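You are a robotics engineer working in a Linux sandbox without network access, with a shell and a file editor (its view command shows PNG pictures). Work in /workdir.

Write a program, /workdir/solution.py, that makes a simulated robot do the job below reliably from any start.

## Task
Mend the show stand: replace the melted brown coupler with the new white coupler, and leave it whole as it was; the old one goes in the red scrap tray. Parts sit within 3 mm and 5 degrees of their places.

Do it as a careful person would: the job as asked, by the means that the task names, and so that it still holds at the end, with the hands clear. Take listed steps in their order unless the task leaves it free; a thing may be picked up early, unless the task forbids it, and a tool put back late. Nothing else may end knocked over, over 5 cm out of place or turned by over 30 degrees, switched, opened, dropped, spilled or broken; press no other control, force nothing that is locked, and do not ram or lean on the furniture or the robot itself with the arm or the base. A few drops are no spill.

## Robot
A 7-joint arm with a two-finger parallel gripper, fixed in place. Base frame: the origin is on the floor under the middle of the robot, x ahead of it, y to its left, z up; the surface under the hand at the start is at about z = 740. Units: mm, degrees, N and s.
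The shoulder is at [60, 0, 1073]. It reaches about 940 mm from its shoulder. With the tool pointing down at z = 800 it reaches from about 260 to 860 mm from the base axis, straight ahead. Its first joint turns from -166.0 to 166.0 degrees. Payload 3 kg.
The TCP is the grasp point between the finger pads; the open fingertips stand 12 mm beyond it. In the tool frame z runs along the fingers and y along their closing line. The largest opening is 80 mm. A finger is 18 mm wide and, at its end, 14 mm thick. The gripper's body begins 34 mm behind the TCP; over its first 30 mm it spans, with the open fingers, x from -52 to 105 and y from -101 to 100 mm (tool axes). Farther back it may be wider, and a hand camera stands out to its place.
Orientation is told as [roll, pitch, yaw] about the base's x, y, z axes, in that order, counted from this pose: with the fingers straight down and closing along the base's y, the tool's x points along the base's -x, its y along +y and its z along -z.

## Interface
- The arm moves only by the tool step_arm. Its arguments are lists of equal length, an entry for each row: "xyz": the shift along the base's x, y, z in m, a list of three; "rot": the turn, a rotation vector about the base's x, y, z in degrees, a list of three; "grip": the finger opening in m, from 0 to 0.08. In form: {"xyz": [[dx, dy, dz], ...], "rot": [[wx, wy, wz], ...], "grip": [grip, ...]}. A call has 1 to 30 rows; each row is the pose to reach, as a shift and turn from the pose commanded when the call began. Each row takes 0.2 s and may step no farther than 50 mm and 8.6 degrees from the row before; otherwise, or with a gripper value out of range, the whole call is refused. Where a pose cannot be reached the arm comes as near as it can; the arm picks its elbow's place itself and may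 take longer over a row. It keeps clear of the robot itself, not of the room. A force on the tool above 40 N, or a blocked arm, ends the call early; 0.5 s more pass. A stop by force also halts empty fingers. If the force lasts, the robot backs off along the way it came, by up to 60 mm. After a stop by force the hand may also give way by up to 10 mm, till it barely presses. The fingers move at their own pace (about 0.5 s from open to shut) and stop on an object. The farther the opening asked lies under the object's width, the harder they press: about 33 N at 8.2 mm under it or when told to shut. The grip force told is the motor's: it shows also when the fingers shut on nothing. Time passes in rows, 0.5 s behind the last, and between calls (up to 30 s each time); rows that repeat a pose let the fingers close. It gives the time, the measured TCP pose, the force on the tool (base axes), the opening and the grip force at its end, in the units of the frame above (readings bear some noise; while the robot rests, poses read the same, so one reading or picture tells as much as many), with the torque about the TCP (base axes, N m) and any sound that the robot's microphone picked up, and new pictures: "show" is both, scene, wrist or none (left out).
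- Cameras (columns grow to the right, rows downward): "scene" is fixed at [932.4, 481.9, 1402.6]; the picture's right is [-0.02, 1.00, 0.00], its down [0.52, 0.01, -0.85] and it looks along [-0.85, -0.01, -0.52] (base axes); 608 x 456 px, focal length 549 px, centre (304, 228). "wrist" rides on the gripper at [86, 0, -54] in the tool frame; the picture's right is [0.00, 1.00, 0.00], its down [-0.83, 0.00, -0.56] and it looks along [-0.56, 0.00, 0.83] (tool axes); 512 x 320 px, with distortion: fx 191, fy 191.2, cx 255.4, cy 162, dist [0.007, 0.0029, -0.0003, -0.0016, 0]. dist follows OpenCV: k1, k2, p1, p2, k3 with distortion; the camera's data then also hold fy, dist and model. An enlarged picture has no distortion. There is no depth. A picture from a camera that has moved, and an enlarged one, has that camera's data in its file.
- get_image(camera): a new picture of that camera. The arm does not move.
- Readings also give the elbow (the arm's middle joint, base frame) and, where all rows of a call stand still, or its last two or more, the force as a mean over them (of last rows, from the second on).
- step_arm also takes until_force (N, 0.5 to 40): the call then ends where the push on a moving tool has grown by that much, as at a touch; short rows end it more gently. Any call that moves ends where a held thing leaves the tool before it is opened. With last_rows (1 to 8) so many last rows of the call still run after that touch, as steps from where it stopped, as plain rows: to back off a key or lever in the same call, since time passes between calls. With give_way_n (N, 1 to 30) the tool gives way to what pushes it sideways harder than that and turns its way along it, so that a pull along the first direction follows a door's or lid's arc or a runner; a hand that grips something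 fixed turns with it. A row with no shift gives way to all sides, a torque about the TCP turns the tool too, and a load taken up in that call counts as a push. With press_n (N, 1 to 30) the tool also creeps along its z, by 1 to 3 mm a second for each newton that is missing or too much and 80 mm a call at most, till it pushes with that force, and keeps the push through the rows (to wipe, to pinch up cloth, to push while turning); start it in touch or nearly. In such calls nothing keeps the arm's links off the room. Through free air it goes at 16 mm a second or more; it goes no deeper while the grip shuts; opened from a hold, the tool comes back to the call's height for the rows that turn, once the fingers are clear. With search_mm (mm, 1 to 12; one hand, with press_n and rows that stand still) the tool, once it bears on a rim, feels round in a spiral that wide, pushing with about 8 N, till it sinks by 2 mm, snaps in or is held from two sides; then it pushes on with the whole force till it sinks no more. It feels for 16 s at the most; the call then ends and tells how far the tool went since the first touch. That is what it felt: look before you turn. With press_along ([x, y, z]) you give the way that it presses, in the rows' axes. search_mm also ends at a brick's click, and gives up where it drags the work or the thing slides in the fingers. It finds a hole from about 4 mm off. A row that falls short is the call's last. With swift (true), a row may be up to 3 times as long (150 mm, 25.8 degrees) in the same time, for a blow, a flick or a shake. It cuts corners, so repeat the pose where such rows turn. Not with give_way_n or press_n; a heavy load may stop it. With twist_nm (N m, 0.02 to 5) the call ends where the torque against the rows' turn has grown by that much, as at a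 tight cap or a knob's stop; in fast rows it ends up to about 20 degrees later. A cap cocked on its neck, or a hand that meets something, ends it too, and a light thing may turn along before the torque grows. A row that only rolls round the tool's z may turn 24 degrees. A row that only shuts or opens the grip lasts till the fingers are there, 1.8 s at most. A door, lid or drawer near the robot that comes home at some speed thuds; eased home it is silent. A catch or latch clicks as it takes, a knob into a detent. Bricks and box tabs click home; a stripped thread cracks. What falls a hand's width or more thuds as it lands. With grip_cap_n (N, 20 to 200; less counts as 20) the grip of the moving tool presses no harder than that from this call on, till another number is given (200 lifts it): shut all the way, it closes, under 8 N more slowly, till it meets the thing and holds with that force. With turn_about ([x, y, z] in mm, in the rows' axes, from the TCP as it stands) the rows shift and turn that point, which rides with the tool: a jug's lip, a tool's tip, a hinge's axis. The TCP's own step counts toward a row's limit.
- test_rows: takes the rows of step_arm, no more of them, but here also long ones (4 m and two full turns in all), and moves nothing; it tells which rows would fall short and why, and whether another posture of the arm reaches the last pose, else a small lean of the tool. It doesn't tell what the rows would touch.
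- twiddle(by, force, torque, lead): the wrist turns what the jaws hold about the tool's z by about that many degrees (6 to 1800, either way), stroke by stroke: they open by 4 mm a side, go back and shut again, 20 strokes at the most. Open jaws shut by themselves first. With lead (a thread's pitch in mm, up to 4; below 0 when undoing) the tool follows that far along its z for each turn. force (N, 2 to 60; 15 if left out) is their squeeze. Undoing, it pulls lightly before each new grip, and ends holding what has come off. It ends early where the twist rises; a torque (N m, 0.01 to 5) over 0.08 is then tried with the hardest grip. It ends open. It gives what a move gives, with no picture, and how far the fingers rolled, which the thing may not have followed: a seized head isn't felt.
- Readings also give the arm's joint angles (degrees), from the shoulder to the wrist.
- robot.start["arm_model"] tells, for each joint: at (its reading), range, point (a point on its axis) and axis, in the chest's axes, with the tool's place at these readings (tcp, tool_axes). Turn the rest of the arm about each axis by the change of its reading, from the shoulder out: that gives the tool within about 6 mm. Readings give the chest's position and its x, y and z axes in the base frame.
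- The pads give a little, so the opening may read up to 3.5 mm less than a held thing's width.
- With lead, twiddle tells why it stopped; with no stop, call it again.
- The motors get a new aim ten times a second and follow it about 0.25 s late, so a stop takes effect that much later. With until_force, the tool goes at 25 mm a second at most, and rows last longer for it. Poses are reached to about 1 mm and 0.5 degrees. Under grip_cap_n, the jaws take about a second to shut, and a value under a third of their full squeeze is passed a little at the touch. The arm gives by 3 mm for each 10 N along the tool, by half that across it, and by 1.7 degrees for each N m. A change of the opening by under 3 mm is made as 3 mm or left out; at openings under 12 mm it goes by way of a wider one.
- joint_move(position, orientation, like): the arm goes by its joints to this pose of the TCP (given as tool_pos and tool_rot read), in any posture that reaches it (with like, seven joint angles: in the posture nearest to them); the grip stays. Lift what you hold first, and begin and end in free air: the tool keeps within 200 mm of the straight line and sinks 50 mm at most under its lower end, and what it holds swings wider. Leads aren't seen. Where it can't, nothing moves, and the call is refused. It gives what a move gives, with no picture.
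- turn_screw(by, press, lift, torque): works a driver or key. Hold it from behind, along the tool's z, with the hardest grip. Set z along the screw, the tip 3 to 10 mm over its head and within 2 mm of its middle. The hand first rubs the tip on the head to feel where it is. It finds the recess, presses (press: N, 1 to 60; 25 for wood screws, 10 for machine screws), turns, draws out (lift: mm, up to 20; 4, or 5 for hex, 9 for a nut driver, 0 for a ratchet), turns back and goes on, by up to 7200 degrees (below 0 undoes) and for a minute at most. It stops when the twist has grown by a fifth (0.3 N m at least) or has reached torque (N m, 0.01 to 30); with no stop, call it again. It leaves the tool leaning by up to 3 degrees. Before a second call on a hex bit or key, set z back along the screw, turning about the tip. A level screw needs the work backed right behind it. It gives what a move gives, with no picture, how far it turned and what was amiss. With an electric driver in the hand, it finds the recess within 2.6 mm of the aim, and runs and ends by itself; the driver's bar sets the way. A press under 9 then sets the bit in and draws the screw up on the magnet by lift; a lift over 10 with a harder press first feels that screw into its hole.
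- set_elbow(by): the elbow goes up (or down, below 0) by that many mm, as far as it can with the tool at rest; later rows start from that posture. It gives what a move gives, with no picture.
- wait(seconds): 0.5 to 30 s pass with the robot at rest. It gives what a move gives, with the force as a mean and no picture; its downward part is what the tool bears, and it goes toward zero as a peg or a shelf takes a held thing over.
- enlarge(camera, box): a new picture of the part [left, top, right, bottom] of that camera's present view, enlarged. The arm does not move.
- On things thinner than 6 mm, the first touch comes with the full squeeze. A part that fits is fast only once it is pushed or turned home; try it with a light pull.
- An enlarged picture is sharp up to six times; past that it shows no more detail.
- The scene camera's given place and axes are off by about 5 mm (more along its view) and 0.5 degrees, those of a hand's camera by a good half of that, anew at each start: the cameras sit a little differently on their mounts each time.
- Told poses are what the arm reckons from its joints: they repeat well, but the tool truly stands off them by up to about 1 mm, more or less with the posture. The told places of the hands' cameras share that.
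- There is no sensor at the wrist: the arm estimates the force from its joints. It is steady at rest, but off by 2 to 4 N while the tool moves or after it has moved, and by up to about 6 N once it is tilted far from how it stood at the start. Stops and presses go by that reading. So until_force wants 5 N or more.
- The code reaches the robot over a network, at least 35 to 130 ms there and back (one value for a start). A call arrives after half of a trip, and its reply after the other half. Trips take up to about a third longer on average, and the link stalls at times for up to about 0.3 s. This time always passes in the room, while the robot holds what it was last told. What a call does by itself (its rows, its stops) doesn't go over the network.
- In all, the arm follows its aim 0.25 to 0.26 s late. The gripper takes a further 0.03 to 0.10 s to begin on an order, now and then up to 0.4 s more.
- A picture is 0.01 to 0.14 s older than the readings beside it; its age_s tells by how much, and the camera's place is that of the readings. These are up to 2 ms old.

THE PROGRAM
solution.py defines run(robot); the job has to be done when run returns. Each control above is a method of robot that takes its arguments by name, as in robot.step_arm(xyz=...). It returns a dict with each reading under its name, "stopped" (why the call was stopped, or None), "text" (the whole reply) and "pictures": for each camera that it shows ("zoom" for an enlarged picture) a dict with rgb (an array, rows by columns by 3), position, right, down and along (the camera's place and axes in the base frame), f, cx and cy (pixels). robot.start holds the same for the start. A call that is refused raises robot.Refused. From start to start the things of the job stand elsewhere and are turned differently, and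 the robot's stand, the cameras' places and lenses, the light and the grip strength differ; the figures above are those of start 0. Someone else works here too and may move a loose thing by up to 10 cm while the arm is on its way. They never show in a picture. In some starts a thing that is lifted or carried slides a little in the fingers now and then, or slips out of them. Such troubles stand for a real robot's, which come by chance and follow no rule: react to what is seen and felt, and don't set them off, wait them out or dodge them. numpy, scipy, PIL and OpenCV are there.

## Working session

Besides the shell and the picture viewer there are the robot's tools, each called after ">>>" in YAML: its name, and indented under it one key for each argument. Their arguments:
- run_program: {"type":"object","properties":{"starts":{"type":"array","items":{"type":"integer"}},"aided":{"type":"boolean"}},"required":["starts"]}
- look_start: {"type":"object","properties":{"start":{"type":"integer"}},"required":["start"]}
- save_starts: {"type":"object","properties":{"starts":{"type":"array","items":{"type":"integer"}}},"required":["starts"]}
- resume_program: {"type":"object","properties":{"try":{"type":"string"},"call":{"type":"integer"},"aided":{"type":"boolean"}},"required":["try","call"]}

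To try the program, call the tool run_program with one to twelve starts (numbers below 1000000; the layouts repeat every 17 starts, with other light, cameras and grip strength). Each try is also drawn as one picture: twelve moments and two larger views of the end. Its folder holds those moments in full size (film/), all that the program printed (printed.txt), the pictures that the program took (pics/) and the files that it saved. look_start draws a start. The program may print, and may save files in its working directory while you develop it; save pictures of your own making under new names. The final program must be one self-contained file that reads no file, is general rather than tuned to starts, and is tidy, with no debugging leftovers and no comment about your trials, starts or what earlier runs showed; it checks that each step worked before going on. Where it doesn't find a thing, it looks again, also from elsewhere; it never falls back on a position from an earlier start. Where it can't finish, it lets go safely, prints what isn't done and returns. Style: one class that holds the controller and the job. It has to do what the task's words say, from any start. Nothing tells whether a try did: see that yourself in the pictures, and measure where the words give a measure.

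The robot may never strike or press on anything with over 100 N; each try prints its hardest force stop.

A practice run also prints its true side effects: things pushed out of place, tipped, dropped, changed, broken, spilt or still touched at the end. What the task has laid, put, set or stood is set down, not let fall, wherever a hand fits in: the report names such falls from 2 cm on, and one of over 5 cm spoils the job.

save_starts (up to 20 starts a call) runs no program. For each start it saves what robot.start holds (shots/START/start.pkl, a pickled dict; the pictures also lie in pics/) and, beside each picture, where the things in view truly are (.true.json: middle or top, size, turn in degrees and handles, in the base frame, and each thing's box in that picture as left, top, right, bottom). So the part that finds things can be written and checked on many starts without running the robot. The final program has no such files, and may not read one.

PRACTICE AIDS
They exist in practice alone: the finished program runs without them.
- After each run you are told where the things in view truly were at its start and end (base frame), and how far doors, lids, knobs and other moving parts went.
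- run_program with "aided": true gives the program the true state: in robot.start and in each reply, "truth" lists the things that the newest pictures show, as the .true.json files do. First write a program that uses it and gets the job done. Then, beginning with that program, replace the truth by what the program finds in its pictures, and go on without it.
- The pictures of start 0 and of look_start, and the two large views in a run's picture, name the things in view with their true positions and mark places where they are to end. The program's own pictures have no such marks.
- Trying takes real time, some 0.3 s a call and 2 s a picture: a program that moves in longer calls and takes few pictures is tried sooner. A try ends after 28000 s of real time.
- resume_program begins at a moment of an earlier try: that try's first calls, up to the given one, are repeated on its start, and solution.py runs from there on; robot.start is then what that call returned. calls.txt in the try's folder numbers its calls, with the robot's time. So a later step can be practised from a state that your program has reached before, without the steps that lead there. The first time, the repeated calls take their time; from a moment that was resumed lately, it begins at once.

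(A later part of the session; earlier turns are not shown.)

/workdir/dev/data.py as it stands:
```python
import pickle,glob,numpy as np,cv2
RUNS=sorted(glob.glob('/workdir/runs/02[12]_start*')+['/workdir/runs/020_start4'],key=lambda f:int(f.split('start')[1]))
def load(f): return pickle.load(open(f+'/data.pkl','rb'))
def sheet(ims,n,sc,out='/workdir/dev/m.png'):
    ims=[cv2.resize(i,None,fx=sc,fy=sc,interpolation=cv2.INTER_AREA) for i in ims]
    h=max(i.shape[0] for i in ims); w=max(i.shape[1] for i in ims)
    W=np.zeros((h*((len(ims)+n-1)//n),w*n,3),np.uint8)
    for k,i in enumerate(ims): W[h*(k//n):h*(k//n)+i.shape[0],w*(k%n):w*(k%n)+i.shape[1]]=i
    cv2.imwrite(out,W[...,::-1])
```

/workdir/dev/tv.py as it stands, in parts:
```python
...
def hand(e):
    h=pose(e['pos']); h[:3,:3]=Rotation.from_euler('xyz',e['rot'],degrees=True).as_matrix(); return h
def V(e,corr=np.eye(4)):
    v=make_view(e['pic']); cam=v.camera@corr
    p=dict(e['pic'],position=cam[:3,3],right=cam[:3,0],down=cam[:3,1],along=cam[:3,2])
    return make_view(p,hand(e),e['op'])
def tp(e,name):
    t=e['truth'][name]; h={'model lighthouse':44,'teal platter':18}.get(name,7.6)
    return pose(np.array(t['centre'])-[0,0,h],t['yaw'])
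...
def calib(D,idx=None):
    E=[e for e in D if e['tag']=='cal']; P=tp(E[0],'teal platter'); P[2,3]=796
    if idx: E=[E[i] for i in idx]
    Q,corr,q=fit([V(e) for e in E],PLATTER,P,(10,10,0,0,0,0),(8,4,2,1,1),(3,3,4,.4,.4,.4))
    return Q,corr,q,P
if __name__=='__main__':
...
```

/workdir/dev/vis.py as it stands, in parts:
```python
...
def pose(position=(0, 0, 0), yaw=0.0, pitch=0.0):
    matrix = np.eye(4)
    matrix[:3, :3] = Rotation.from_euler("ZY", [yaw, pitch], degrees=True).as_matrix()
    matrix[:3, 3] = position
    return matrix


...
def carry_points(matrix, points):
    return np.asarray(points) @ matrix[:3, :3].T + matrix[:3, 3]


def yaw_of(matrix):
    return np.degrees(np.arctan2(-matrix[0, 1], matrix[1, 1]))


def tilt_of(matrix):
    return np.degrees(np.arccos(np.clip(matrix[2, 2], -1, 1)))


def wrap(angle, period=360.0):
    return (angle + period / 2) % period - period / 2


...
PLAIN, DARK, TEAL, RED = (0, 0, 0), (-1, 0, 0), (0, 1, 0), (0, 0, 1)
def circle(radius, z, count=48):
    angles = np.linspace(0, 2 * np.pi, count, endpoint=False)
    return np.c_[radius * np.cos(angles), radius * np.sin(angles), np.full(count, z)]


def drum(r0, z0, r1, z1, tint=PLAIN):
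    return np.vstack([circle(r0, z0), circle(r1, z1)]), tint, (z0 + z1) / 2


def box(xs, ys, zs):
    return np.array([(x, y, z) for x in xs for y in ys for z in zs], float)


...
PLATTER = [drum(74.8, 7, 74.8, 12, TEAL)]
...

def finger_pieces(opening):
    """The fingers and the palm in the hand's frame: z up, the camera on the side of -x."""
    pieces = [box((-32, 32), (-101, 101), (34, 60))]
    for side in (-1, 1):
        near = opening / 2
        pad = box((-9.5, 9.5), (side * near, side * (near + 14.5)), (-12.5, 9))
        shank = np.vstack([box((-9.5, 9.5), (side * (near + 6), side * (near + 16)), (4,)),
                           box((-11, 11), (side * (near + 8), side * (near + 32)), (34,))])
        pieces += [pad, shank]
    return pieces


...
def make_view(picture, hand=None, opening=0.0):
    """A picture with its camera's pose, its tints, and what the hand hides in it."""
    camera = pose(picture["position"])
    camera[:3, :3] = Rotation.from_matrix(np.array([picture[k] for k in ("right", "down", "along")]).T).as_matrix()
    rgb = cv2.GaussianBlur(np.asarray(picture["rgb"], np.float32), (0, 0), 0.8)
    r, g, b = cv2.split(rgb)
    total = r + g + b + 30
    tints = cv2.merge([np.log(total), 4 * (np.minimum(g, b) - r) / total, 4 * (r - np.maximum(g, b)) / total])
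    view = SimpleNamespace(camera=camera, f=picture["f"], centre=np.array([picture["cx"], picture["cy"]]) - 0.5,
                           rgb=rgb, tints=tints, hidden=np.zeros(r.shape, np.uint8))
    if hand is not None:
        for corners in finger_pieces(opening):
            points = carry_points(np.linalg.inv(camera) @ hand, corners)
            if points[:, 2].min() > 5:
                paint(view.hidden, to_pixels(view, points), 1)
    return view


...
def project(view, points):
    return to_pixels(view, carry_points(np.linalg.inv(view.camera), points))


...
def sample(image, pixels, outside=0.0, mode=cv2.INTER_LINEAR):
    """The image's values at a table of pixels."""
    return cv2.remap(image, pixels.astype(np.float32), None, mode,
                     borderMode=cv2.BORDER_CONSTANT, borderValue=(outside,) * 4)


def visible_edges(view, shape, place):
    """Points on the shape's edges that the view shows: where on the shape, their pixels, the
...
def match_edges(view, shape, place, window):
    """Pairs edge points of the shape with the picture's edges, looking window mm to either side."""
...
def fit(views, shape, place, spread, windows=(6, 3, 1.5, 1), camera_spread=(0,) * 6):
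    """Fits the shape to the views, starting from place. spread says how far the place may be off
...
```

View /workdir/dev/m.png

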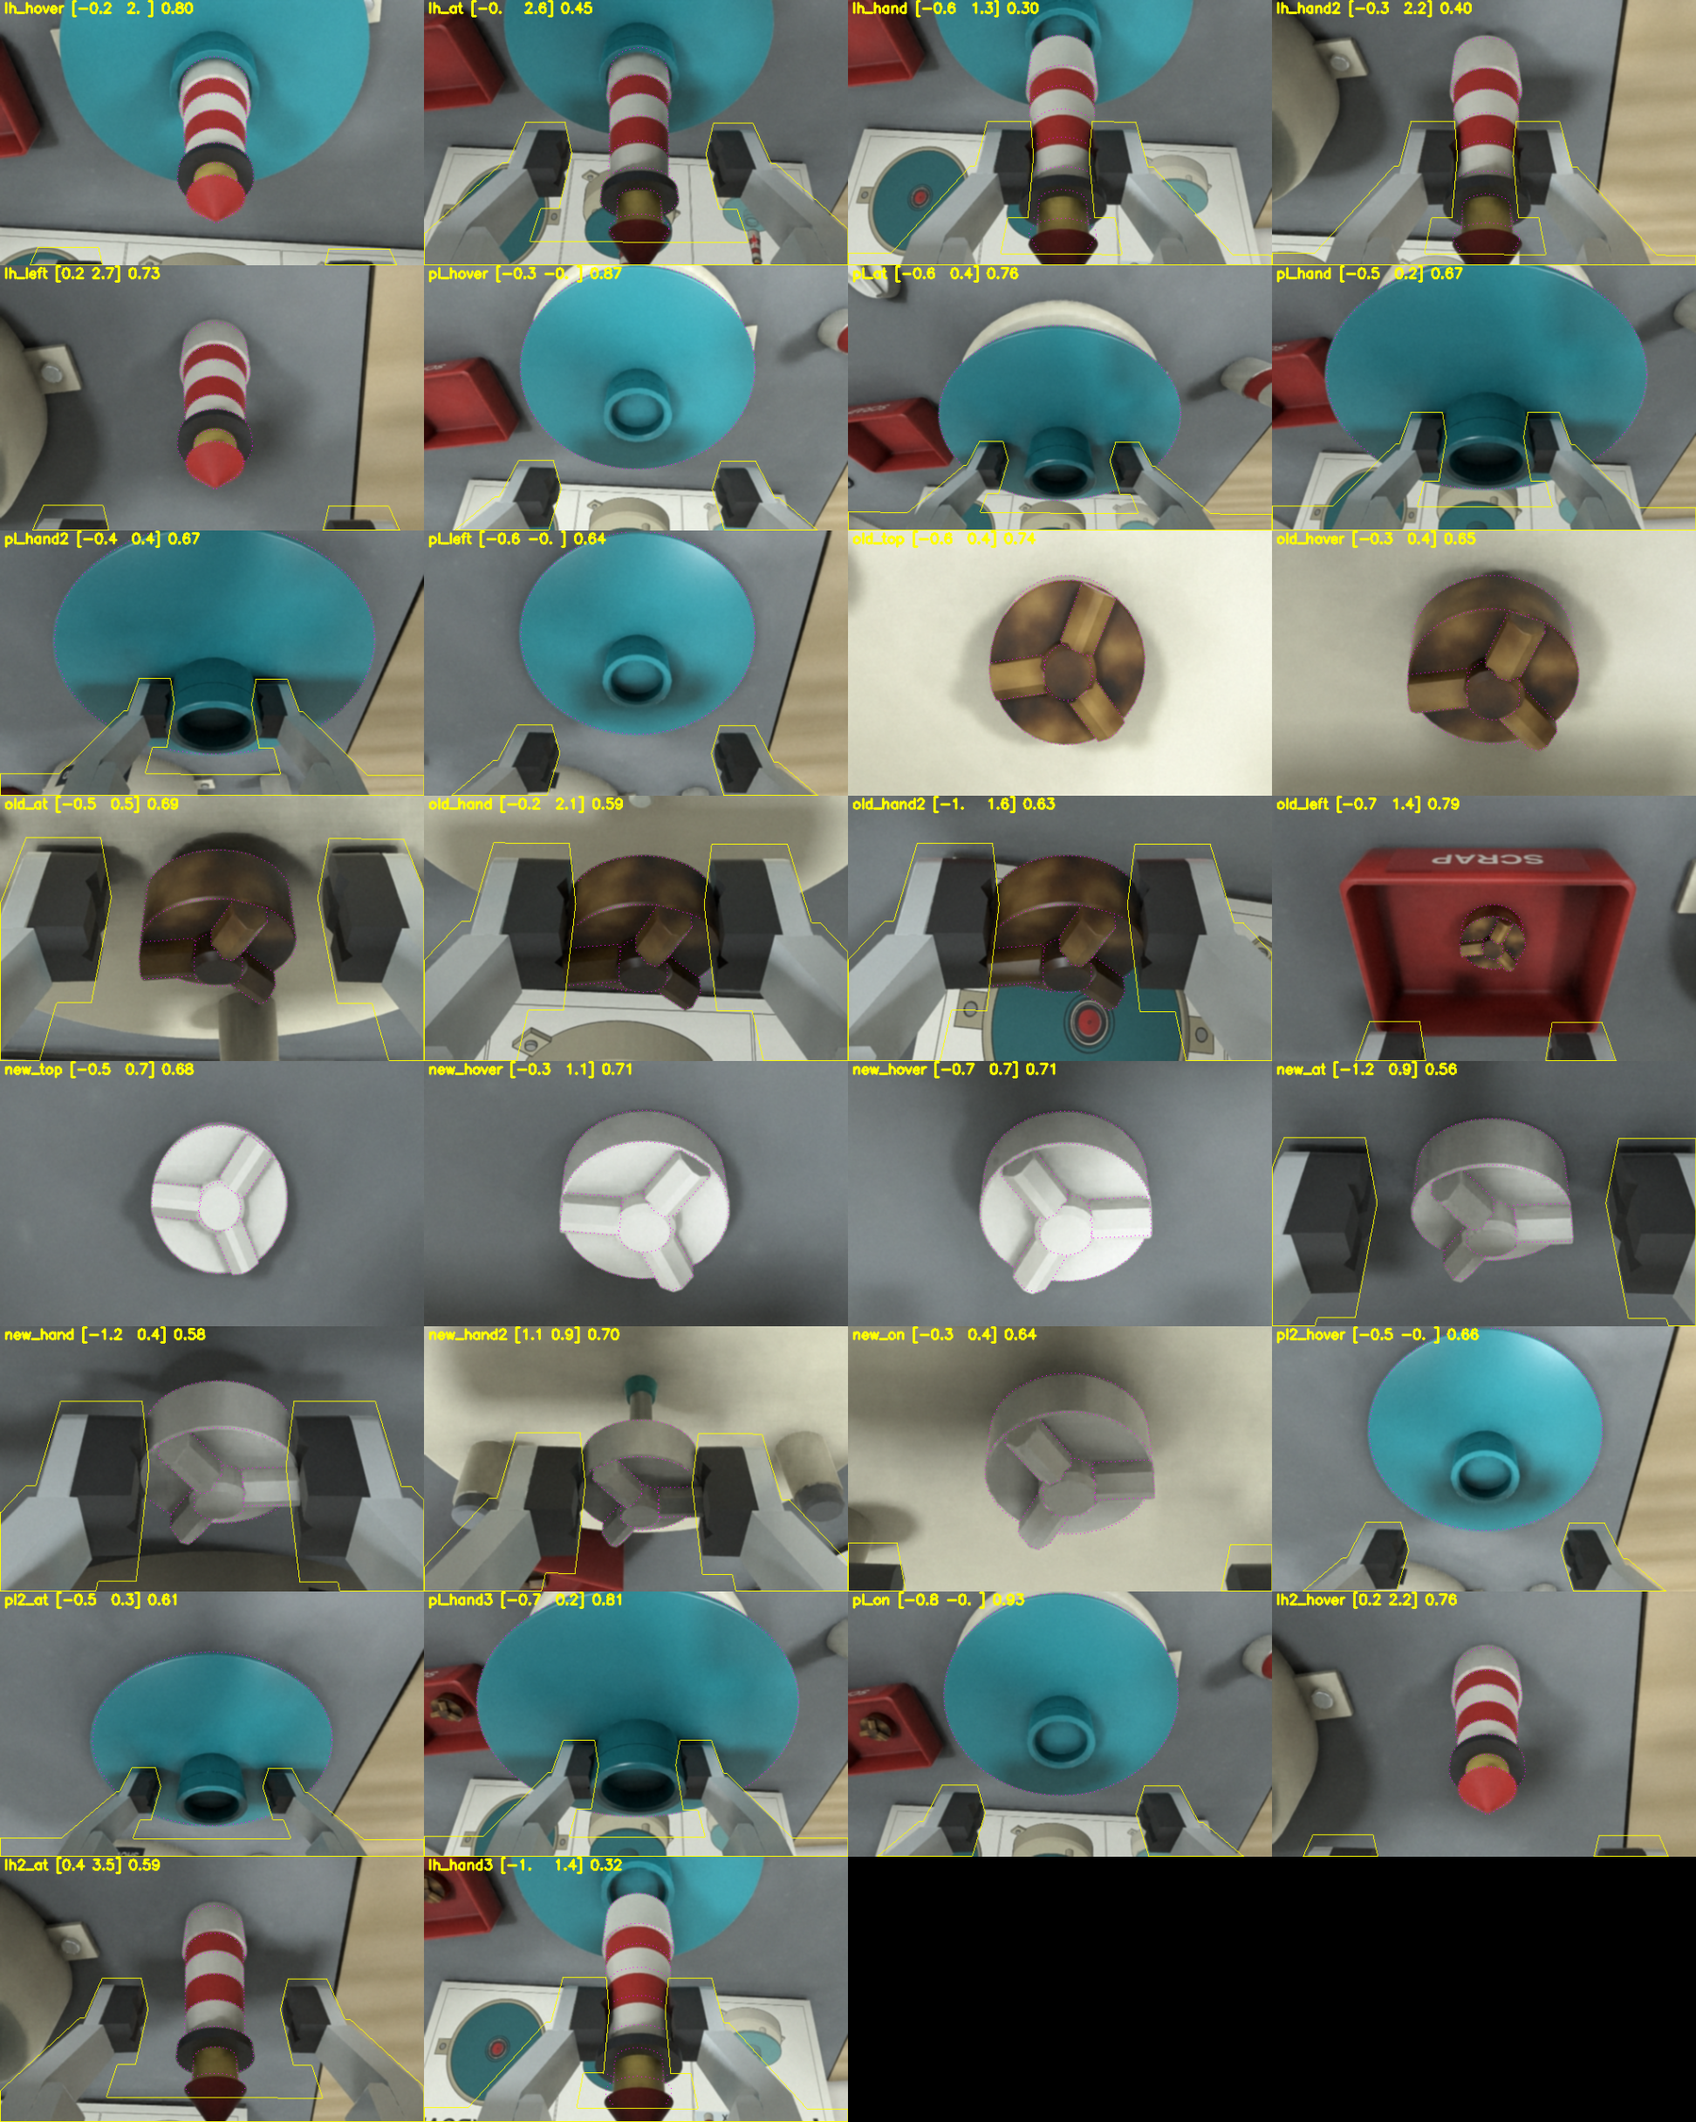

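```bash
cd /workdir/dev; cat > tune.py <<'E'
from tv import *
import sys,time
def shapes(p):
    PL=[drum(p['pr'],p['pz0'],p['pr'],p['pz1'],TEAL),drum(p['hr'],p['pz1'],p['hr'],p['hz'],TEAL),drum(p['hr'],p['hz'],p['hr'],p['hz'],TEAL),drum(p['sr'],p['hz']+.01,p['sr'],p['hz']+.01,TEAL)]
    z=[p['z%d'%i] for i in range(9)]; r=lambda h:p['t0']+(p['t1']-p['t0'])*(h-20)/44
    LH=[drum(p['fr'],p['f0'],p['fr'],z[0])]+[drum(r(z[i]),z[i],r(z[i+1]),z[i+1],RED if i%2==0 else PLAIN) for i in range(4)]+[drum(p['gr'],z[4],p['gr'],z[5],DARK),drum(p['lr'],z[5],p['lr'],z[6]),drum(p['rr'],z[6],p['tip'],z[7],RED)]
    def rib(yaw):
        c=np.vstack([box((4,p['ro']),(-p['rw'],p['rw']),(p['cz'],p['rz0'])),box((4,p['ro']),(-p['rt'],p['rt']),(p['rz1'],))])
        return carry_points(pose(yaw=yaw),c),PLAIN,12.5
    C=[drum(p['cr'],p['c0'],p['cr'],p['cz']),drum(p['cr'],p['cz'],p['cr'],p['cz']),rib(0),rib(120),rib(240),drum(p['br'],p['cz'],p['br'],p['bz'])]
    return PL,LH,C
p=dict(pr=74.8,pz0=7,pz1=12,hr=20,hz=35,sr=16,fr=15,f0=0,z0=20,z1=31,z2=42,z3=53,z4=64,z5=67.5,z6=76,z7=87,z8=0,t0=13.6,t1=10.4,gr=12.6,lr=7,rr=9,tip=.3,
       cr=14,c0=0,cz=10,ro=13.6,rw=3,rt=1,rz0=12.5,rz1=14.5,br=4.2,bz=15)
def lift(s,h): return [(c+[0,0,h],t,l+h) for c,t,l in s]
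R=[load(f)['data'] for f in RUNS[::2]]
def cost(items,k):
    s=shapes(p)[k] if k<3 else shapes(p)[0][:2]+lift(shapes(p)[1],26); tot=0;n=0
    for v,P in items:
        pts,px,nr,st=visible_edges(v,s,P)
        if len(pts)<8: continue
        m=match_edges(v,s,P,W); tot+=np.sum(np.exp(-.5*(m.offsets/max(W/2.5*m.scale,.8))**2))/m.count; n+=1
    return -tot/n
for it,W in enumerate((2.5,1.5,1,.8)):
    PL,LH,C=shapes(p); I={0:[],1:[],2:[],3:[]}; errs=[]
    for D in R:
        E=[e for e in D if e['tag']=='cal' ]; P=tp(E[0],'teal platter'); P[2,3]=796
        Q,corr,q=fit([V(e) for e in E],PLATTER,P,(10,10,0,0,0,0),(8,4,2,1,1),(3,3,4,.4,.4,.4))
        if it>1:
            Q,c2,q=fit([V(e,corr) for e in E],PL[:2]+lift(LH,26),Q,(10,10,0,0,0,0),(2,1,1),(3,3,4,.4,.4,.4)); corr=corr@c2
        errs.append(np.r_[Q[:2,3]-P[:2,3],q])
        for e in D:
            t=e['tag']
            if t in('cal','lh_hover','lh_at'): I[3].append((V(e,corr),Q))
            if t in('pl_hover','pl_at'): I[0].append((V(e,corr),Q))
            if t in('lh_left','lh2_hover','lh2_at') and 'model lighthouse' in e['truth']:
                v=V(e,corr); T=tp(e,'model lighthouse'); T[2,3]=740; I[1].append((v,fit([v],LH,T,(3,3,0,0,0,0),(3,1.5,1))[0]))
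            if t in('new_top','new_hover','new_at','new_on') and 'new white coupler' in e['truth']:
                v=V(e,corr); T=tp(e,'new white coupler'); T[2,3]=786 if t=='new_on' else 740; G=fit([v],C,T,(3,3,0,0,0,10),(3,1.5,1))[0]
                if t=='new_on': G[:2,3]=Q[:2,3]
                I[2].append((v,G))
    print(np.round(errs,2).T)
    for keys,ks in ((['hr','hz','sr','pr','pz0'],[0]),(['z0','z1','z2','z3','z4','z5','z6','z7','t0','t1','gr','lr','rr','tip','fr'],[3]),(['f0'],[1]),(['cr','c0','cz','ro','rw','rt','rz0','rz1','br','bz'],[2])):
        f=lambda: sum(cost(I[k],k) for k in ks); best=f()
        for key in keys:
            for st in (W/3,-W/3):
                moved=False
                while True:
                    p[key]+=st; c=f()
                    if c<best-1e-4: best=c; moved=True
                    else: p[key]-=st; break
                if moved: break
        print(it,round(best,3),{k:round(p[k],2) for k in keys},flush=True)
E
time python3 tune.py
```

```text
[[ 0.16 -0.29  0.72 -0.48  0.43 -0.32  0.16  0.84  0.2  -0.04]
 [-0.3  -0.17 -0.58  0.94 -0.01 -0.32  0.18 -0.31 -0.65  0.26]
 [ 0.85  0.87  0.89  0.86  0.88  0.82  0.89  0.85  0.85  0.78]]
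0 -0.774 {'hr': 20.0, 'hz': 35.0, 'sr': 15.17, 'pr': 74.8, 'pz0': 9.5}
0 -0.768 {'z0': 23.33, 'z1': 32.67, 'z2': 45.33, 'z3': 55.5, 'z4': 66.5, 'z5': 69.17, 'z6': 78.5, 'z7': 87.0, 't0': 13.6, 't1': 10.4, 'gr': 12.6, 'lr': 7.0, 'rr': 9.0, 'tip': 1.13, 'fr': 15.0}
0 -0.471 {'f0': -2.5}
0 -0.804 {'cr': 14.0, 'c0': 0.0, 'cz': 10.0, 'ro': 13.6, 'rw': 3.0, 'rt': 1.0, 'rz0': 12.5, 'rz1': 14.5, 'br': 4.2, 'bz': 15.0}
[[ 0.16 -0.29  0.72 -0.48  0.43 -0.32  0.16  0.84  0.2  -0.04]
 [-0.3  -0.17 -0.58  0.94 -0.01 -0.32  0.18 -0.31 -0.65  0.26]
 [ 0.85  0.87  0.89  0.86  0.88  0.82  0.89  0.85  0.85  0.78]]
1 -0.653 {'hr': 20.0, 'hz': 34.5, 'sr': 15.17, 'pr': 74.8, 'pz0': 9.5}
1 -0.663 {'z0': 23.33, 'z1': 33.17, 'z2': 45.83, 'z3': 55.5, 'z4': 67.0, 'z5': 69.17, 'z6': 78.5, 'z7': 87.0, 't0': 13.6, 't1': 10.4, 'gr': 12.6, 'lr': 7.0, 'rr': 9.0, 'tip': 1.13, 'fr': 15.5}
1 -0.683 {'f0': -1.5}
1 -0.77 {'cr': 14.0, 'c0': 0.5, 'cz': 10.0, 'ro': 13.6, 'rw': 3.0, 'rt': 1.5, 'rz0': 12.5, 'rz1': 14.5, 'br': 4.7, 'bz': 15.0}
[[ 0.15 -0.22  0.67 -0.42  0.41 -0.29  0.15  0.85  0.2  -0.01]
 [-0.27 -0.08 -0.53  0.93  0.03 -0.18  0.19 -0.24 -0.52  0.22]
 [ 0.81  0.79  0.81  0.8   0.81  0.75  0.81  0.8   0.78  0.7 ]]
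2 -0.661 {'hr': 19.67, 'hz': 34.5, 'sr': 15.17, 'pr': 74.8, 'pz0': 9.83}
2 -0.633 {'z0': 23.0, 'z1': 33.17, 'z2': 45.83, 'z3': 55.83, 'z4': 67.0, 'z5': 69.17, 'z6': 78.5, 'z7': 87.0, 't0': 13.6, 't1': 10.4, 'gr': 12.27, 'lr': 7.0, 'rr': 9.0, 'tip': 1.47, 'fr': 15.5}
2 -0.604 {'f0': -0.83}
2 -0.732 {'cr': 14.0, 'c0': 0.5, 'cz': 10.0, 'ro': 13.6, 'rw': 3.0, 'rt': 1.5, 'rz0': 12.83, 'rz1': 14.83, 'br': 4.37, 'bz': 15.0}
[[ 0.15 -0.24  0.67 -0.43  0.41 -0.34  0.14  0.85  0.19 -0.03]
 [-0.27 -0.12 -0.54  0.93 -0.01 -0.21  0.17 -0.27 -0.5   0.19]
 [ 0.81  0.81  0.82  0.82  0.81  0.77  0.81  0.81  0.8   0.72]]
3 -0.657 {'hr': 19.4, 'hz': 34.23, 'sr': 15.17, 'pr': 74.8, 'pz0': 9.83}
3 -0.633 {'z0': 23.27, 'z1': 33.17, 'z2': 46.1, 'z3': 55.83, 'z4': 66.47, 'z5': 69.43, 'z6': 78.5, 'z7': 87.0, 't0': 13.6, 't1': 10.4, 'gr': 12.27, 'lr': 7.0, 'rr': 9.0, 'tip': 1.47, 'fr': 15.23}
3 -0.663 {'f0': -1.37}
3 -0.699 {'cr': 14.0, 'c0': 0.5, 'cz': 10.0, 'ro': 13.6, 'rw': 3.0, 'rt': 1.23, 'rz0': 12.83, 'rz1': 15.1, 'br': 4.1, 'bz': 15.0}
real	0m55.654s
user	0m58.995s
sys	0m0.796s
```

```bash
cd /workdir/dev; python3 - <<'E'
import re
s=open('vis.py').read()
a=s.index('def rib(yaw)'); b=s.index('def finger_pieces')
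s=s[:a]+'''def rib(yaw):
    corners = np.vstack([box((4, 13.6), (-3, 3), (10, 12.8)), box((4, 13.6), (-1.2, 1.2), (15,))])
    return carry_points(pose(yaw=yaw), corners), PLAIN, 12.5


def raised(shape, height):
    return [(corners + (0, 0, height), tint, level + height) for corners, tint, level in shape]


PLATTER = [drum(74.8, 9.5, 74.8, 12, TEAL), drum(19.8, 12, 19.8, 34.4, TEAL), drum(19.4, 34.5, 19.4, 34.5, TEAL)]
LIGHTHOUSE = [drum(15.2, -0.5, 15.2, 23), drum(13.4, 23, 12.6, 33, RED), drum(12.6, 33, 11.7, 45.8),
              drum(11.7, 45.8, 11, 55.7, RED), drum(11, 55.7, 10.2, 66.5), drum(12.3, 66.5, 12.3, 69.2, DARK),
              drum(7, 69.2, 7, 78.4), drum(9, 78.4, 1.4, 87, RED)]
COUPLER_BODY = [drum(14, 0.4, 14, 10), drum(14, 10, 14, 10)]
COUPLER = COUPLER_BODY + [rib(0), rib(120), rib(240), drum(4.2, 10, 4.2, 15)]


'''+s[b:]
open('vis.py','w').write(s)
s=open('tv.py').read()
s=s.replace("return Q,corr,q,P","Q,c2,q=fit([V(e,corr) for e in E],PLATTER[:2]+raised(LIGHTHOUSE,26),Q,(10,10,0,0,0,0),(2,1,1),(3,3,4,.4,.4,.4))\n    return Q,corr@c2,q,P").replace("for e in E],PLATTER,P","for e in E],PLATTER[:1],P").replace("'model lighthouse':44","'model lighthouse':43.6").replace("'teal platter':18","'teal platter':17.6").replace("7.6))","7.5))")
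open('tv.py','w').write(s)
E
cat > t2.py <<'E'
from tv import *
import sys,collections,time
M={'lh':('model lighthouse',LIGHTHOUSE),'pl':('teal platter',PLATTER),'ol':('melted brown coupler',COUPLER),'ne':('new white coupler',COUPLER)}
S=collections.defaultdict(list)
for f in RUNS:
  D=load(f)['data']; Q,corr,q,P0=calib(D)
  for e in D:
    t=e['tag']
    if t[:2] in M and M[t[:2]][0] in e['truth'] and e['pt'] is not None:
        n,s=M[t[:2]]; v=V(e,corr); P=tp(e,n); ref=P[:3,3].copy()
        if e['truth'][n]['tilt']>1: continue
        on=np.linalg.norm(P[:2,3]-P0[:2,3])<2 and 'hand' not in t
        if on: ref[:2]=Q[:2,3]; P[2,3]={'lh':822,'pl':796}.get(t[:2],786)
        elif 'hand' not in t and t!='old_left': P[2,3]=740
        ref[2]=P[2,3]
        G,_,q=fit([v],s,P,(5,5,0,0,0,10 if s is COUPLER else 0),(3,1.5,1))
        G2,_,q2=fit([v],s,P,(5,5,5,5,5,10 if s is COUPLER else 0),(3,1.5,1))
        H=hand(e)[:3,:3].T
        S[t].append(np.r_[(H@(G[:3,3]-ref))[:2],wrap(yaw_of(G)-yaw_of(P)),q,H@(G2[:3,3]-ref),tilt_of(G2),q2])
np.set_printoptions(precision=2,suppress=True,linewidth=200,floatmode='fixed',sign=' ')
for t,a in S.items():
    a=np.array(a); print(f'{t:10s}',len(a),a.mean(0),a.std(0),'qmin',a[:,3].min().round(2))
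E
time python3 t2.py
```

```text
lh_hover   19 [ 0.02 -0.05  0.00  0.84  0.28 -0.07 -0.47  0.14  0.85] [ 0.17  0.12  0.00  0.03  0.15  0.11  0.40  0.09  0.03] qmin 0.75
lh_at      19 [-0.01 -0.01  0.00  0.71  0.19 -0.02  0.27  0.52  0.73] [ 0.31  0.21  0.00  0.03  0.23  0.19  0.19  0.13  0.04] qmin 0.64
lh_hand    19 [-0.15  0.09  0.00  0.70  0.30  0.05  1.03  1.62  0.78] [ 0.60  0.41  0.00  0.04  0.41  0.50  0.34  0.38  0.04] qmin 0.6
lh_hand2   19 [-0.02  0.09  0.00  0.67  0.40  0.09  1.30  1.87  0.75] [ 0.53  0.41  0.00  0.05  0.40  0.50  0.53  0.53  0.06] qmin 0.56
lh_left    19 [ 0.07 -0.04  0.00  0.83  0.59 -0.03 -0.44  0.24  0.87] [ 0.45  0.34  0.00  0.02  0.49  0.35  0.39  0.15  0.02] qmin 0.79
pl_hover   19 [ 0.01  0.07  0.00  0.81  0.02  0.06 -0.12  0.20  0.83] [ 0.15  0.15  0.00  0.03  0.15  0.15  0.20  0.23  0.04] qmin 0.76
pl_at      19 [-0.02  0.03  0.00  0.83 -0.01  0.03 -0.22  0.11  0.87] [ 0.17  0.24  0.00  0.04  0.17  0.23  0.12  0.07  0.04] qmin 0.74
pl_hand    19 [ 0.02 -0.02  0.00  0.77  0.02 -0.03 -0.19  0.20  0.84] [ 0.48  0.49  0.00  0.06  0.48  0.48  0.31  0.16  0.04] qmin 0.59
pl_hand2   18 [-0.11  0.07  0.00  0.72 -0.05  0.07 -0.20  0.16  0.86] [ 0.46  0.29  0.00  0.12  0.46  0.27  0.41  0.14  0.04] qmin 0.43
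pl_left    18 [-0.22  0.03  0.00  0.86 -0.22  0.03  0.04  0.08  0.89] [ 0.47  0.42  0.00  0.04  0.49  0.42  0.19  0.04  0.02] qmin 0.75
old_top    18 [ 0.22 -0.05 -0.10  0.75  0.58 -0.14 -0.30  1.93  0.76] [ 0.16  0.31  0.14  0.03  0.17  0.32  0.18  0.48  0.04] qmin 0.68
old_hover  18 [ 0.31 -0.02 -0.45  0.72  0.46 -0.06 -0.27  0.40  0.72] [ 0.14  0.22  0.17  0.05  0.14  0.22  0.16  0.10  0.04] qmin 0.59
old_at     18 [ 0.52 -0.05 -0.77  0.69  0.62 -0.07 -0.01  0.52  0.71] [ 0.31  0.20  0.29  0.02  0.22  0.19  0.16  0.23  0.03] qmin 0.66
old_hand   18 [ 0.52  0.01 -0.58  0.60 -0.18 -0.23  0.27  2.07  0.65] [ 0.76  0.40  0.42  0.04  0.53  0.43  0.47  0.57  0.04] qmin 0.52
old_hand2  18 [ 0.75 -0.03 -0.56  0.58  0.08 -0.21  0.24  1.84  0.65] [ 0.77  0.47  0.61  0.06  0.55  0.45  0.51  0.65  0.04] qmin 0.46
old_left   18 [ 0.69  0.05 -0.11  0.79  0.80  0.08 -0.04  0.75  0.79] [ 0.62  0.34  0.40  0.03  0.59  0.34  0.37  0.39  0.04] qmin 0.71
new_top    17 [ 0.21 -0.11 -0.01  0.70  0.33 -0.14  0.39  1.37  0.73] [ 0.57  0.55  0.56  0.04  0.60  0.55  0.22  0.67  0.03] qmin 0.61
new_hover  26 [ 0.22 -0.04  0.16  0.65  0.37 -0.05 -0.12  0.55  0.67] [ 0.50  0.52  0.62  0.14  0.49  0.52  0.15  0.19  0.14] qmin 0.0
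new_at     17 [ 0.34 -0.09  0.11  0.68  0.48 -0.09 -0.02  0.51  0.71] [ 0.49  0.59  0.57  0.05  0.36  0.59  0.22  0.17  0.06] qmin 0.54
new_hand   17 [ 0.49  0.05  0.17  0.65  0.58 -0.01 -0.01  0.68  0.68] [ 0.70  0.50  0.53  0.06  0.42  0.50  0.45  0.49  0.06] qmin 0.55
new_hand2  17 [ 0.31  0.03  0.33  0.63  0.02  0.01  0.12  1.47  0.65] [ 0.73  0.45  0.76  0.06  0.82  0.52  0.44  1.19  0.06] qmin 0.51
new_on     16 [ 0.34 -0.01  0.31  0.66  0.53  0.00 -0.15  0.44  0.68] [ 0.23  0.17  0.73  0.06  0.20  0.18  0.21  0.26  0.06] qmin 0.5
pl2_hover  18 [-0.32  0.04  0.00  0.85 -0.34  0.03  0.02  0.08  0.88] [ 0.49  0.48  0.00  0.04  0.55  0.49  0.22  0.04  0.02] qmin 0.75
pl2_at     17 [-0.09 -0.00  0.00  0.84 -0.03 -0.01 -0.16  0.14  0.87] [ 0.46  0.39  0.00  0.04  0.47  0.39  0.16  0.06  0.03] qmin 0.76
pl_hand3   16 [ 0.02  0.20  0.00  0.77  0.02  0.19 -0.22  0.18  0.83] [ 0.55  0.34  0.00  0.07  0.57  0.34  0.32  0.10  0.04] qmin 0.64
pl_on      16 [ 0.36 -0.02  0.00  0.82  0.36 -0.04 -0.10  0.19  0.83] [ 0.58  0.56  0.00  0.04  0.58  0.56  0.27  0.18  0.04] qmin 0.74
lh2_hover  16 [ 0.07 -0.01  0.00  0.83  0.60  0.01 -0.28  0.33  0.88] [ 0.37  0.37  0.00  0.03  0.43  0.38  0.41  0.21  0.03] qmin 0.78
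lh2_at     16 [ 0.01 -0.00  0.00  0.73  0.31  0.01  0.28  0.62  0.73] [ 0.32  0.37  0.00  0.05  0.49  0.38  0.19  0.18  0.04] qmin 0.63
lh_hand3   16 [ 0.08  0.13  0.00  0.69  0.32  0.14  1.01  1.43  0.78] [ 0.54  0.56  0.00  0.06  0.44  0.73  0.43  0.40  0.04] qmin 0.51
real	0m35.775s
user	0m39.414s
sys	0m0.308s
```

```bash
cd /workdir/dev
python3 - <<'E'
from data import *
d=load(RUNS[0])
for k,p in d['start']['pictures'].items(): print(k,{a:(b if a!='rgb' else b.shape) for a,b in p.items()})
for e in d['data'][:2]: print({a:(b if a!='rgb' else b.shape) for a,b in e['pic'].items()})
print(d['start'].keys())
for f in RUNS:
    p=load(f)['start']['pictures']['wrist']; print(p['rgb'].shape,p['f'],p['cx'],p['cy'],p.get('fy'),p.get('dist'),p.get('model'))
print([e for e in d['data'] if e['tag']=='tray'][0]['truth']['scrap tray'])
E
```

```text
scene {'position': array([ 932.4,  481.9, 1402.6]), 'right': array([-0.0173,  0.9998,  0.    ]), 'down': array([ 0.5248,  0.0091, -0.8512]), 'along': array([-0.851 , -0.0148, -0.5249]), 'f': 549.1, 'cx': 304.0, 'cy': 228.0, 'age_s': 0.065, 'rgb': (456, 608, 3)}
wrist {'position': array([ 115.6,  471.2, 1146.5]), 'right': array([-7.e-04,  1.e+00, -1.e-03]), 'down': array([0.8266, 0.0011, 0.5629]), 'along': array([ 5.629e-01, -5.000e-04, -8.266e-01]), 'f': 191.0, 'cx': 255.4, 'cy': 162.0, 'fy': 191.2, 'dist': array([ 0.007 ,  0.0029, -0.0003, -0.0016,  0.    ]), 'model': 'radial', 'age_s': 0.024, 'rgb': (320, 512, 3)}
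{'position': array([ 103.1,  489. , 1173.6]), 'right': array([-0.9963,  0.0866,  0.0025]), 'down': array([0.0866, 0.9962, 0.0063]), 'along': array([-0.0019,  0.0064, -1.    ]), 'f': 191.0, 'cx': 255.4, 'cy': 162.0, 'fy': 191.2, 'dist': array([ 0.007 ,  0.0029, -0.0003, -0.0016,  0.    ]), 'model': 'radial', 'age_s': 0.046, 'rgb': (320, 512, 3)}
{'position': array([  24.9,  581.2, 1015.7]), 'right': array([-8.95e-02,  9.96e-01, -9.00e-04]), 'down': array([0.8267, 0.0749, 0.5577]), 'along': array([ 0.5556,  0.0491, -0.8301]), 'f': 402.2, 'cx': 255.9, 'cy': 241.6, 'age_s': 0.018, 'rgb': (320, 512, 3)}
dict_keys(['stopped', 'text', 'time_s', 'tool_pos', 'tool_rot', 'wrist_force', 'wrist_torque', 'opening', 'gripper_force', 'joint angles', 'elbow', 'chest position', 'chest axes', 'truth', 'pictures', 'arm_model'])
(320, 512, 3) 191.0 255.4 162.0 191.2 [ 0.007   0.0029 -0.0003 -0.0016  0.    ] radial
(320, 512, 3) 191.0 255.4 162.0 191.2 [ 0.007   0.0029 -0.0003 -0.0016  0.    ] radial
(320, 512, 3) 191.0 255.4 162.0 191.2 [ 0.007   0.0029 -0.0003 -0.0016  0.    ] radial
(320, 512, 3) 191.0 255.4 162.0 191.2 [ 0.007   0.0029 -0.0003 -0.0016  0.    ] radial
(320, 512, 3) 191.0 255.4 162.0 191.2 [ 0.007   0.0029 -0.0003 -0.0016  0.    ] radial
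(320, 512, 3) 191.0 255.4 162.0 191.2 [ 0.007   0.0029 -0.0003 -0.0016  0.    ] radial
(320, 512, 3) 191.0 255.4 162.0 191.2 [ 0.007   0.0029 -0.0003 -0.0016  0.    ] radial
(320, 512, 3) 191.0 255.4 162.0 191.2 [ 0.007   0.0029 -0.0003 -0.0016  0.    ] radial
(320, 512, 3) 191.0 255.4 162.0 191.2 [ 0.007   0.0029 -0.0003 -0.0016  0.    ] radial
(320, 512, 3) 191.0 255.4 162.0 191.2 [ 0.007   0.0029 -0.0003 -0.0016  0.    ] radial
(320, 512, 3) 191.0 255.4 162.0 191.2 [ 0.007   0.0029 -0.0003 -0.0016  0.    ] radial
(320, 512, 3) 191.0 255.4 162.0 191.2 [ 0.007   0.0029 -0.0003 -0.0016  0.    ] radial
(320, 512, 3) 191.0 255.4 162.0 191.2 [ 0.007   0.0029 -0.0003 -0.0016  0.    ] radial
(320, 512, 3) 191.0 255.4 162.0 191.2 [ 0.007   0.0029 -0.0003 -0.0016  0.    ] radial
(320, 512, 3) 191.0 255.4 162.0 191.2 [ 0.007   0.0029 -0.0003 -0.0016  0.    ] radial
(320, 512, 3) 191.0 255.4 162.0 191.2 [ 0.007   0.0029 -0.0003 -0.0016  0.    ] radial
(320, 512, 3) 191.0 255.4 162.0 191.2 [ 0.007   0.0029 -0.0003 -0.0016  0.    ] radial
(320, 512, 3) 191.0 255.4 162.0 191.2 [ 0.007   0.0029 -0.0003 -0.0016  0.    ] radial
(320, 512, 3) 191.0 255.4 162.0 191.2 [ 0.007   0.0029 -0.0003 -0.0016  0.    ] radial
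{'name': 'scrap tray', 'top': [328.0, 573.0, 744.0], 'size': [94.0, 74.0], 'yaw': -99.0}
```

```bash
cd /workdir/dev; python3 - <<'E'
s=open('vis.py').read()
s=s.replace('''def raised(shape''','''def slab(length, width, z0, z1, tint):
    """A block with rounded upright edges."""
    centres = box((7 - length / 2, length / 2 - 7), (7 - width / 2, width / 2 - 7), (z0, z1))
    return (centres[:, None] + circle(7, 0, 16)).reshape(-1, 3), tint, (z0 + z1) / 2


def raised(shape''')
s=s.replace('''COUPLER_BODY = [drum(14, 0.4, 14, 10), drum(14, 10, 14, 10)]
COUPLER = COUPLER_BODY + [rib(0), rib(120), rib(240), drum(4.2, 10, 4.2, 15)]
''','''COUPLER = [drum(14, 0.4, 14, 10), drum(14, 10, 14, 10), rib(0), rib(120), rib(240), drum(4.2, 10, 4.2, 15)]
TRAY = [slab(100, 80, 0, 30, RED)]
''')
s=s.replace('''    rgb = cv2.GaussianBlur(np.asarray(picture["rgb"], np.float32), (0, 0), 0.8)
''','''    rgb = np.asarray(picture["rgb"], np.float32)
    if picture.get("dist") is not None:
        lens, ideal = (np.array([[picture["f"], 0, picture["cx"]], [0, fy, picture["cy"]], [0, 0, 1]])
                       for fy in (picture.get("fy", picture["f"]), picture["f"]))
        table, _ = cv2.initUndistortRectifyMap(lens, np.asarray(picture["dist"], float), None, ideal,
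                                               rgb.shape[1::-1], cv2.CV_32FC2)
        rgb = cv2.remap(rgb, table, None, cv2.INTER_LINEAR, borderMode=cv2.BORDER_REPLICATE)
    rgb = cv2.GaussianBlur(rgb, (0, 0), 0.8)
''')
s+='''

def outline(eye, shape, place, depth):
    """Points depth mm inside and outside the edges that the shape shows to the eye, and their steps in tint."""
    corners = carry_points(place, np.vstack([piece[0] for piece in shape]))
    middle = (corners.min(0) + corners.max(0)) / 2
    camera = pose(eye)
    camera[:3, :3] = Rotation.align_vectors([middle - eye], [(0, 0, 1)])[0].as_matrix()
    f = 40 * np.linalg.norm(middle - eye) / np.linalg.norm(corners - middle, axis=1).max()
    view = SimpleNamespace(camera=camera, f=f, centre=np.array([64, 64]), hidden=np.zeros((128, 128), np.uint8))
    points, _, normals, step = visible_edges(view, shape, place)
    points, across = carry_points(place, points), depth * normals @ camera[:3, :2].T
    return points - across, points + across, step


def search(view, shape, places, radius, grain):
    """Slides the shape, in each of the given places, over a level square of that radius in steps of grain.
    Gives the (score, place) of each patch of the square, the likeliest first."""
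    tints = np.where(view.hidden[..., None] > 0, np.float32(np.nan), view.tints)
    patch = min(20 * grain, 2 * radius)
    steps = np.arange(-patch / 2, patch / 2 + grain, grain)
    shifts = box(steps, steps, (0,))
    count = int(np.ceil(2 * radius / patch))
    middles = patch * (np.arange(count) - (count - 1) / 2)
    found = []
    for middle in box(middles, middles, (0,)):
        for place in places:
            place = pose(middle) @ place
            near = project(view, place[:3, 3] + shifts)
            if not np.all((near > -40) & (near < np.add(view.hidden.shape[::-1], 40)), axis=1).any():
                continue
            inner, outer, step = outline(view.camera[:3, 3], shape, place, grain)
            contrast = (sample(tints, project(view, inner + shifts[:, None]), np.nan)
                        - sample(tints, project(view, outer + shifts[:, None]), np.nan))
            strength = np.where(step.any(axis=1), (contrast * step).sum(-1) / 0.5, np.abs(contrast[..., 0]) / 0.25)
            score = np.nansum(np.tanh(strength), axis=1) / (0.7 * np.isfinite(strength).sum(1) + 0.3 * len(step))
            found.append((score.max(), pose(shifts[score.argmax()]) @ place))
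    return sorted(found, key=lambda entry: -entry[0])
'''
open('vis.py','w').write(s)
s=open('tv.py').read()
s=s.replace("v=make_view(e['pic']); cam=v.camera@corr","cam=make_view(e['pic']).camera@corr")
open('tv.py','w').write(s)
E
cat > t3.py <<'E'
from tv import *
import json,time
W=PLATTER[:2]+raised(LIGHTHOUSE,26)
def distinct(c,n,d=20):
    out=[]
    for s,p in c:
        if all(np.linalg.norm(p[:2,3]-o[:2,3])>d for _,o in out): out.append((s,p))
        if len(out)==n: break
    return out
for k in list(range(17))+list(range(100,140)):
    st=pickle.load(open(f'../shots/{k}/start.pkl','rb')); T={t['name']:t for t in json.load(open(f'../shots/{k}/pics/000_scene.true.json'))['things']}
    v=make_view(st['pictures']['scene']); t=time.time()
    c=distinct(search(v,PLATTER[:1],[pose((60,0,796))],900,8),3,60)
    r=[]
    for s,p in c:
        G,_,q=fit([v],W,p,(15,15,6,0,0,0),(12,6,3)); r.append((round(s,2),round(q,2),int(np.linalg.norm(G[:2,3]-T['teal platter']['centre'][:2]))))
    print(k,r,round(time.time()-t,1))
E
python3 t3.py | sed 's/np.float64//g; s/np.float32//g'
```

```text
0 [((0.88), (0.72), 6), ((0.41), (0.13), 348), ((0.31), (0.06), 378)] 0.3
1 [((0.9), (0.85), 11), ((0.37), (0.14), 76), ((0.29), (0.1), 103)] 0.3
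2 [((0.9), (0.86), 7), ((0.3), (0.18), 294), ((0.3), (0.09), 278)] 0.3
3 [((0.92), (0.91), 20), ((0.34), (0.12), 326), ((0.33), (0.09), 115)] 0.3
4 [((0.88), (0.82), 16), ((0.33), (0.22), 356), ((0.31), (0.09), 299)] 0.3
5 [((0.9), (0.78), 14), ((0.36), (0.13), 283), ((0.34), (0.09), 75)] 0.3
6 [((0.93), (0.82), 5), ((0.29), (0.13), 479), ((0.26), (0.16), 291)] 0.2
7 [((0.91), (0.89), 6), ((0.36), (0.08), 656), ((0.36), (0.2), 287)] 0.3
8 [((0.91), (0.83), 3), ((0.32), (0.15), 786), ((0.3), (0.15), 750)] 0.3
9 [((0.87), (0.86), 4), ((0.33), (0.17), 377), ((0.32), (0.15), 325)] 0.3
10 [((0.96), (0.86), 3), ((0.45), (0.23), 244), ((0.31), (0.15), 250)] 0.2
11 [((0.86), (0.88), 11), ((0.3), (0.18), 273), ((0.29), (0.08), 295)] 0.3
12 [((0.9), (0.79), 8), ((0.46), (0.14), 267), ((0.34), (0.12), 268)] 0.3
13 [((0.89), (0.86), 5), ((0.33), (0.14), 306), ((0.33), (0.19), 257)] 0.3
14 [((0.84), (0.78), 6), ((0.42), (0.24), 247), ((0.34), (0.14), 247)] 0.2
15 [((0.94), (0.77), 4), ((0.34), (0.16), 297), ((0.3), (0.07), 277)] 0.3
16 [((0.9), (0.8), 15), ((0.28), (0.14), 276), ((0.26), (0.19), 280)] 0.2
100 [((0.92), (0.76), 20), ((0.27), (0.17), 176), ((0.26), (0.13), 267)] 0.3
101 [((0.87), (0.68), 6), ((0.33), (0.12), 308), ((0.31), (0.15), 265)] 0.2
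102 [((0.91), (0.9), 10), ((0.38), (0.21), 346), ((0.3), (0.1), 93)] 0.3
103 [((0.85), (0.86), 10), ((0.32), (0.07), 123), ((0.28), (0.07), 284)] 0.3
104 [((0.85), (0.8), 11), ((0.4), (0.15), 263), ((0.27), (0.09), 297)] 0.2
105 [((0.93), (0.83), 8), ((0.34), (0.15), 65), ((0.33), (0.17), 328)] 0.3
106 [((0.89), (0.77), 12), ((0.33), (0.16), 371), ((0.32), (0.12), 415)] 0.3
107 [((0.88), (0.87), 10), ((0.41), (0.2), 289), ((0.33), (0.18), 982)] 0.2
108 [((0.92), (0.77), 8), ((0.39), (0.23), 480), ((0.36), (0.14), 313)] 0.3
109 [((0.88), (0.73), 6), ((0.41), (0.13), 250), ((0.4), (0.18), 258)] 0.2
110 [((0.87), (0.82), 12), ((0.28), (0.09), 409), ((0.24), (0.12), 276)] 0.3
111 [((0.9), (0.83), 10), ((0.32), (0.18), 321), ((0.3), (0.06), 289)] 0.3
112 [((0.85), (0.66), 26), ((0.31), (0.1), 280), ((0.29), (0.07), 115)] 0.3
113 [((0.94), (0.79), 6), ((0.41), (0.21), 234), ((0.36), (0.18), 285)] 0.2
114 [((0.93), (0.76), 2), ((0.34), (0.17), 309), ((0.31), (0.08), 294)] 0.3
115 [((0.94), (0.85), 7), ((0.36), (0.27), 301), ((0.32), (0.21), 238)] 0.3
116 [((0.83), (0.94), 10), ((0.36), (0.23), 249), ((0.26), (0.2), 251)] 0.2
117 [((0.94), (0.8), 3), ((0.28), (0.16), 335), ((0.28), (0.1), 283)] 0.3
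118 [((0.93), (0.83), 9), ((0.27), (0.13), 266), ((0.26), (0.08), 295)] 0.2
119 [((0.93), (0.76), 14), ((0.3), (0.14), 284), ((0.29), (0.13), 120)] 0.3
120 [((0.91), (0.78), 8), ((0.3), (0.09), 292), ((0.27), (0.16), 245)] 0.3
121 [((0.9), (0.79), 6), ((0.41), (0.15), 285), ((0.34), (0.09), 305)] 0.2
122 [((0.88), (0.89), 6), ((0.35), (0.13), 332), ((0.3), (0.15), 65)] 0.3
123 [((0.86), (0.74), 8), ((0.35), (0.2), 577), ((0.32), (0.13), 431)] 0.3
124 [((0.93), (0.94), 11), ((0.28), (0.25), 759), ((0.26), (0.11), 868)] 0.3
125 [((0.94), (0.81), 10), ((0.41), (0.3), 268), ((0.33), (0.14), 341)] 0.3
126 [((0.89), (0.85), 1), ((0.34), (0.13), 284), ((0.3), (0.08), 294)] 0.3
127 [((0.92), (0.85), 8), ((0.31), (0.09), 404), ((0.3), (0.13), 341)] 0.3
128 [((0.93), (0.9), 2), ((0.27), (0.1), 413), ((0.27), (0.11), 266)] 0.3
129 [((0.9), (0.84), 5), ((0.38), (0.14), 269), ((0.33), (0.07), 300)] 0.3
130 [((0.91), (0.82), 5), ((0.37), (0.18), 277), ((0.35), (0.16), 250)] 0.3
131 [((0.89), (0.8), 9), ((0.4), (0.18), 258), ((0.38), (0.16), 280)] 0.3
132 [((0.93), (0.81), 13), ((0.34), (0.16), 249), ((0.33), (0.06), 308)] 0.3
133 [((0.86), (0.89), 8), ((0.37), (0.15), 243), ((0.33), (0.32), 802)] 0.2
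134 [((0.96), (0.82), 7), ((0.41), (0.2), 295), ((0.25), (0.16), 515)] 0.2
135 [((0.88), (0.84), 9), ((0.36), (0.19), 237), ((0.36), (0.38), 751)] 0.2
136 [((0.94), (0.95), 14), ((0.3), (0.12), 128), ((0.29), (0.09), 300)] 0.4
137 [((0.86), (0.88), 2), ((0.4), (0.13), 63), ((0.32), (0.18), 294)] 0.2
138 [((0.91), (0.81), 7), ((0.27), (0.16), 890), ((0.27), (0.12), 706)] 0.3
139 [((0.84), (0.79), 2), ((0.31), (0.18), 877), ((0.27), (0.15), 257)] 0.3
```

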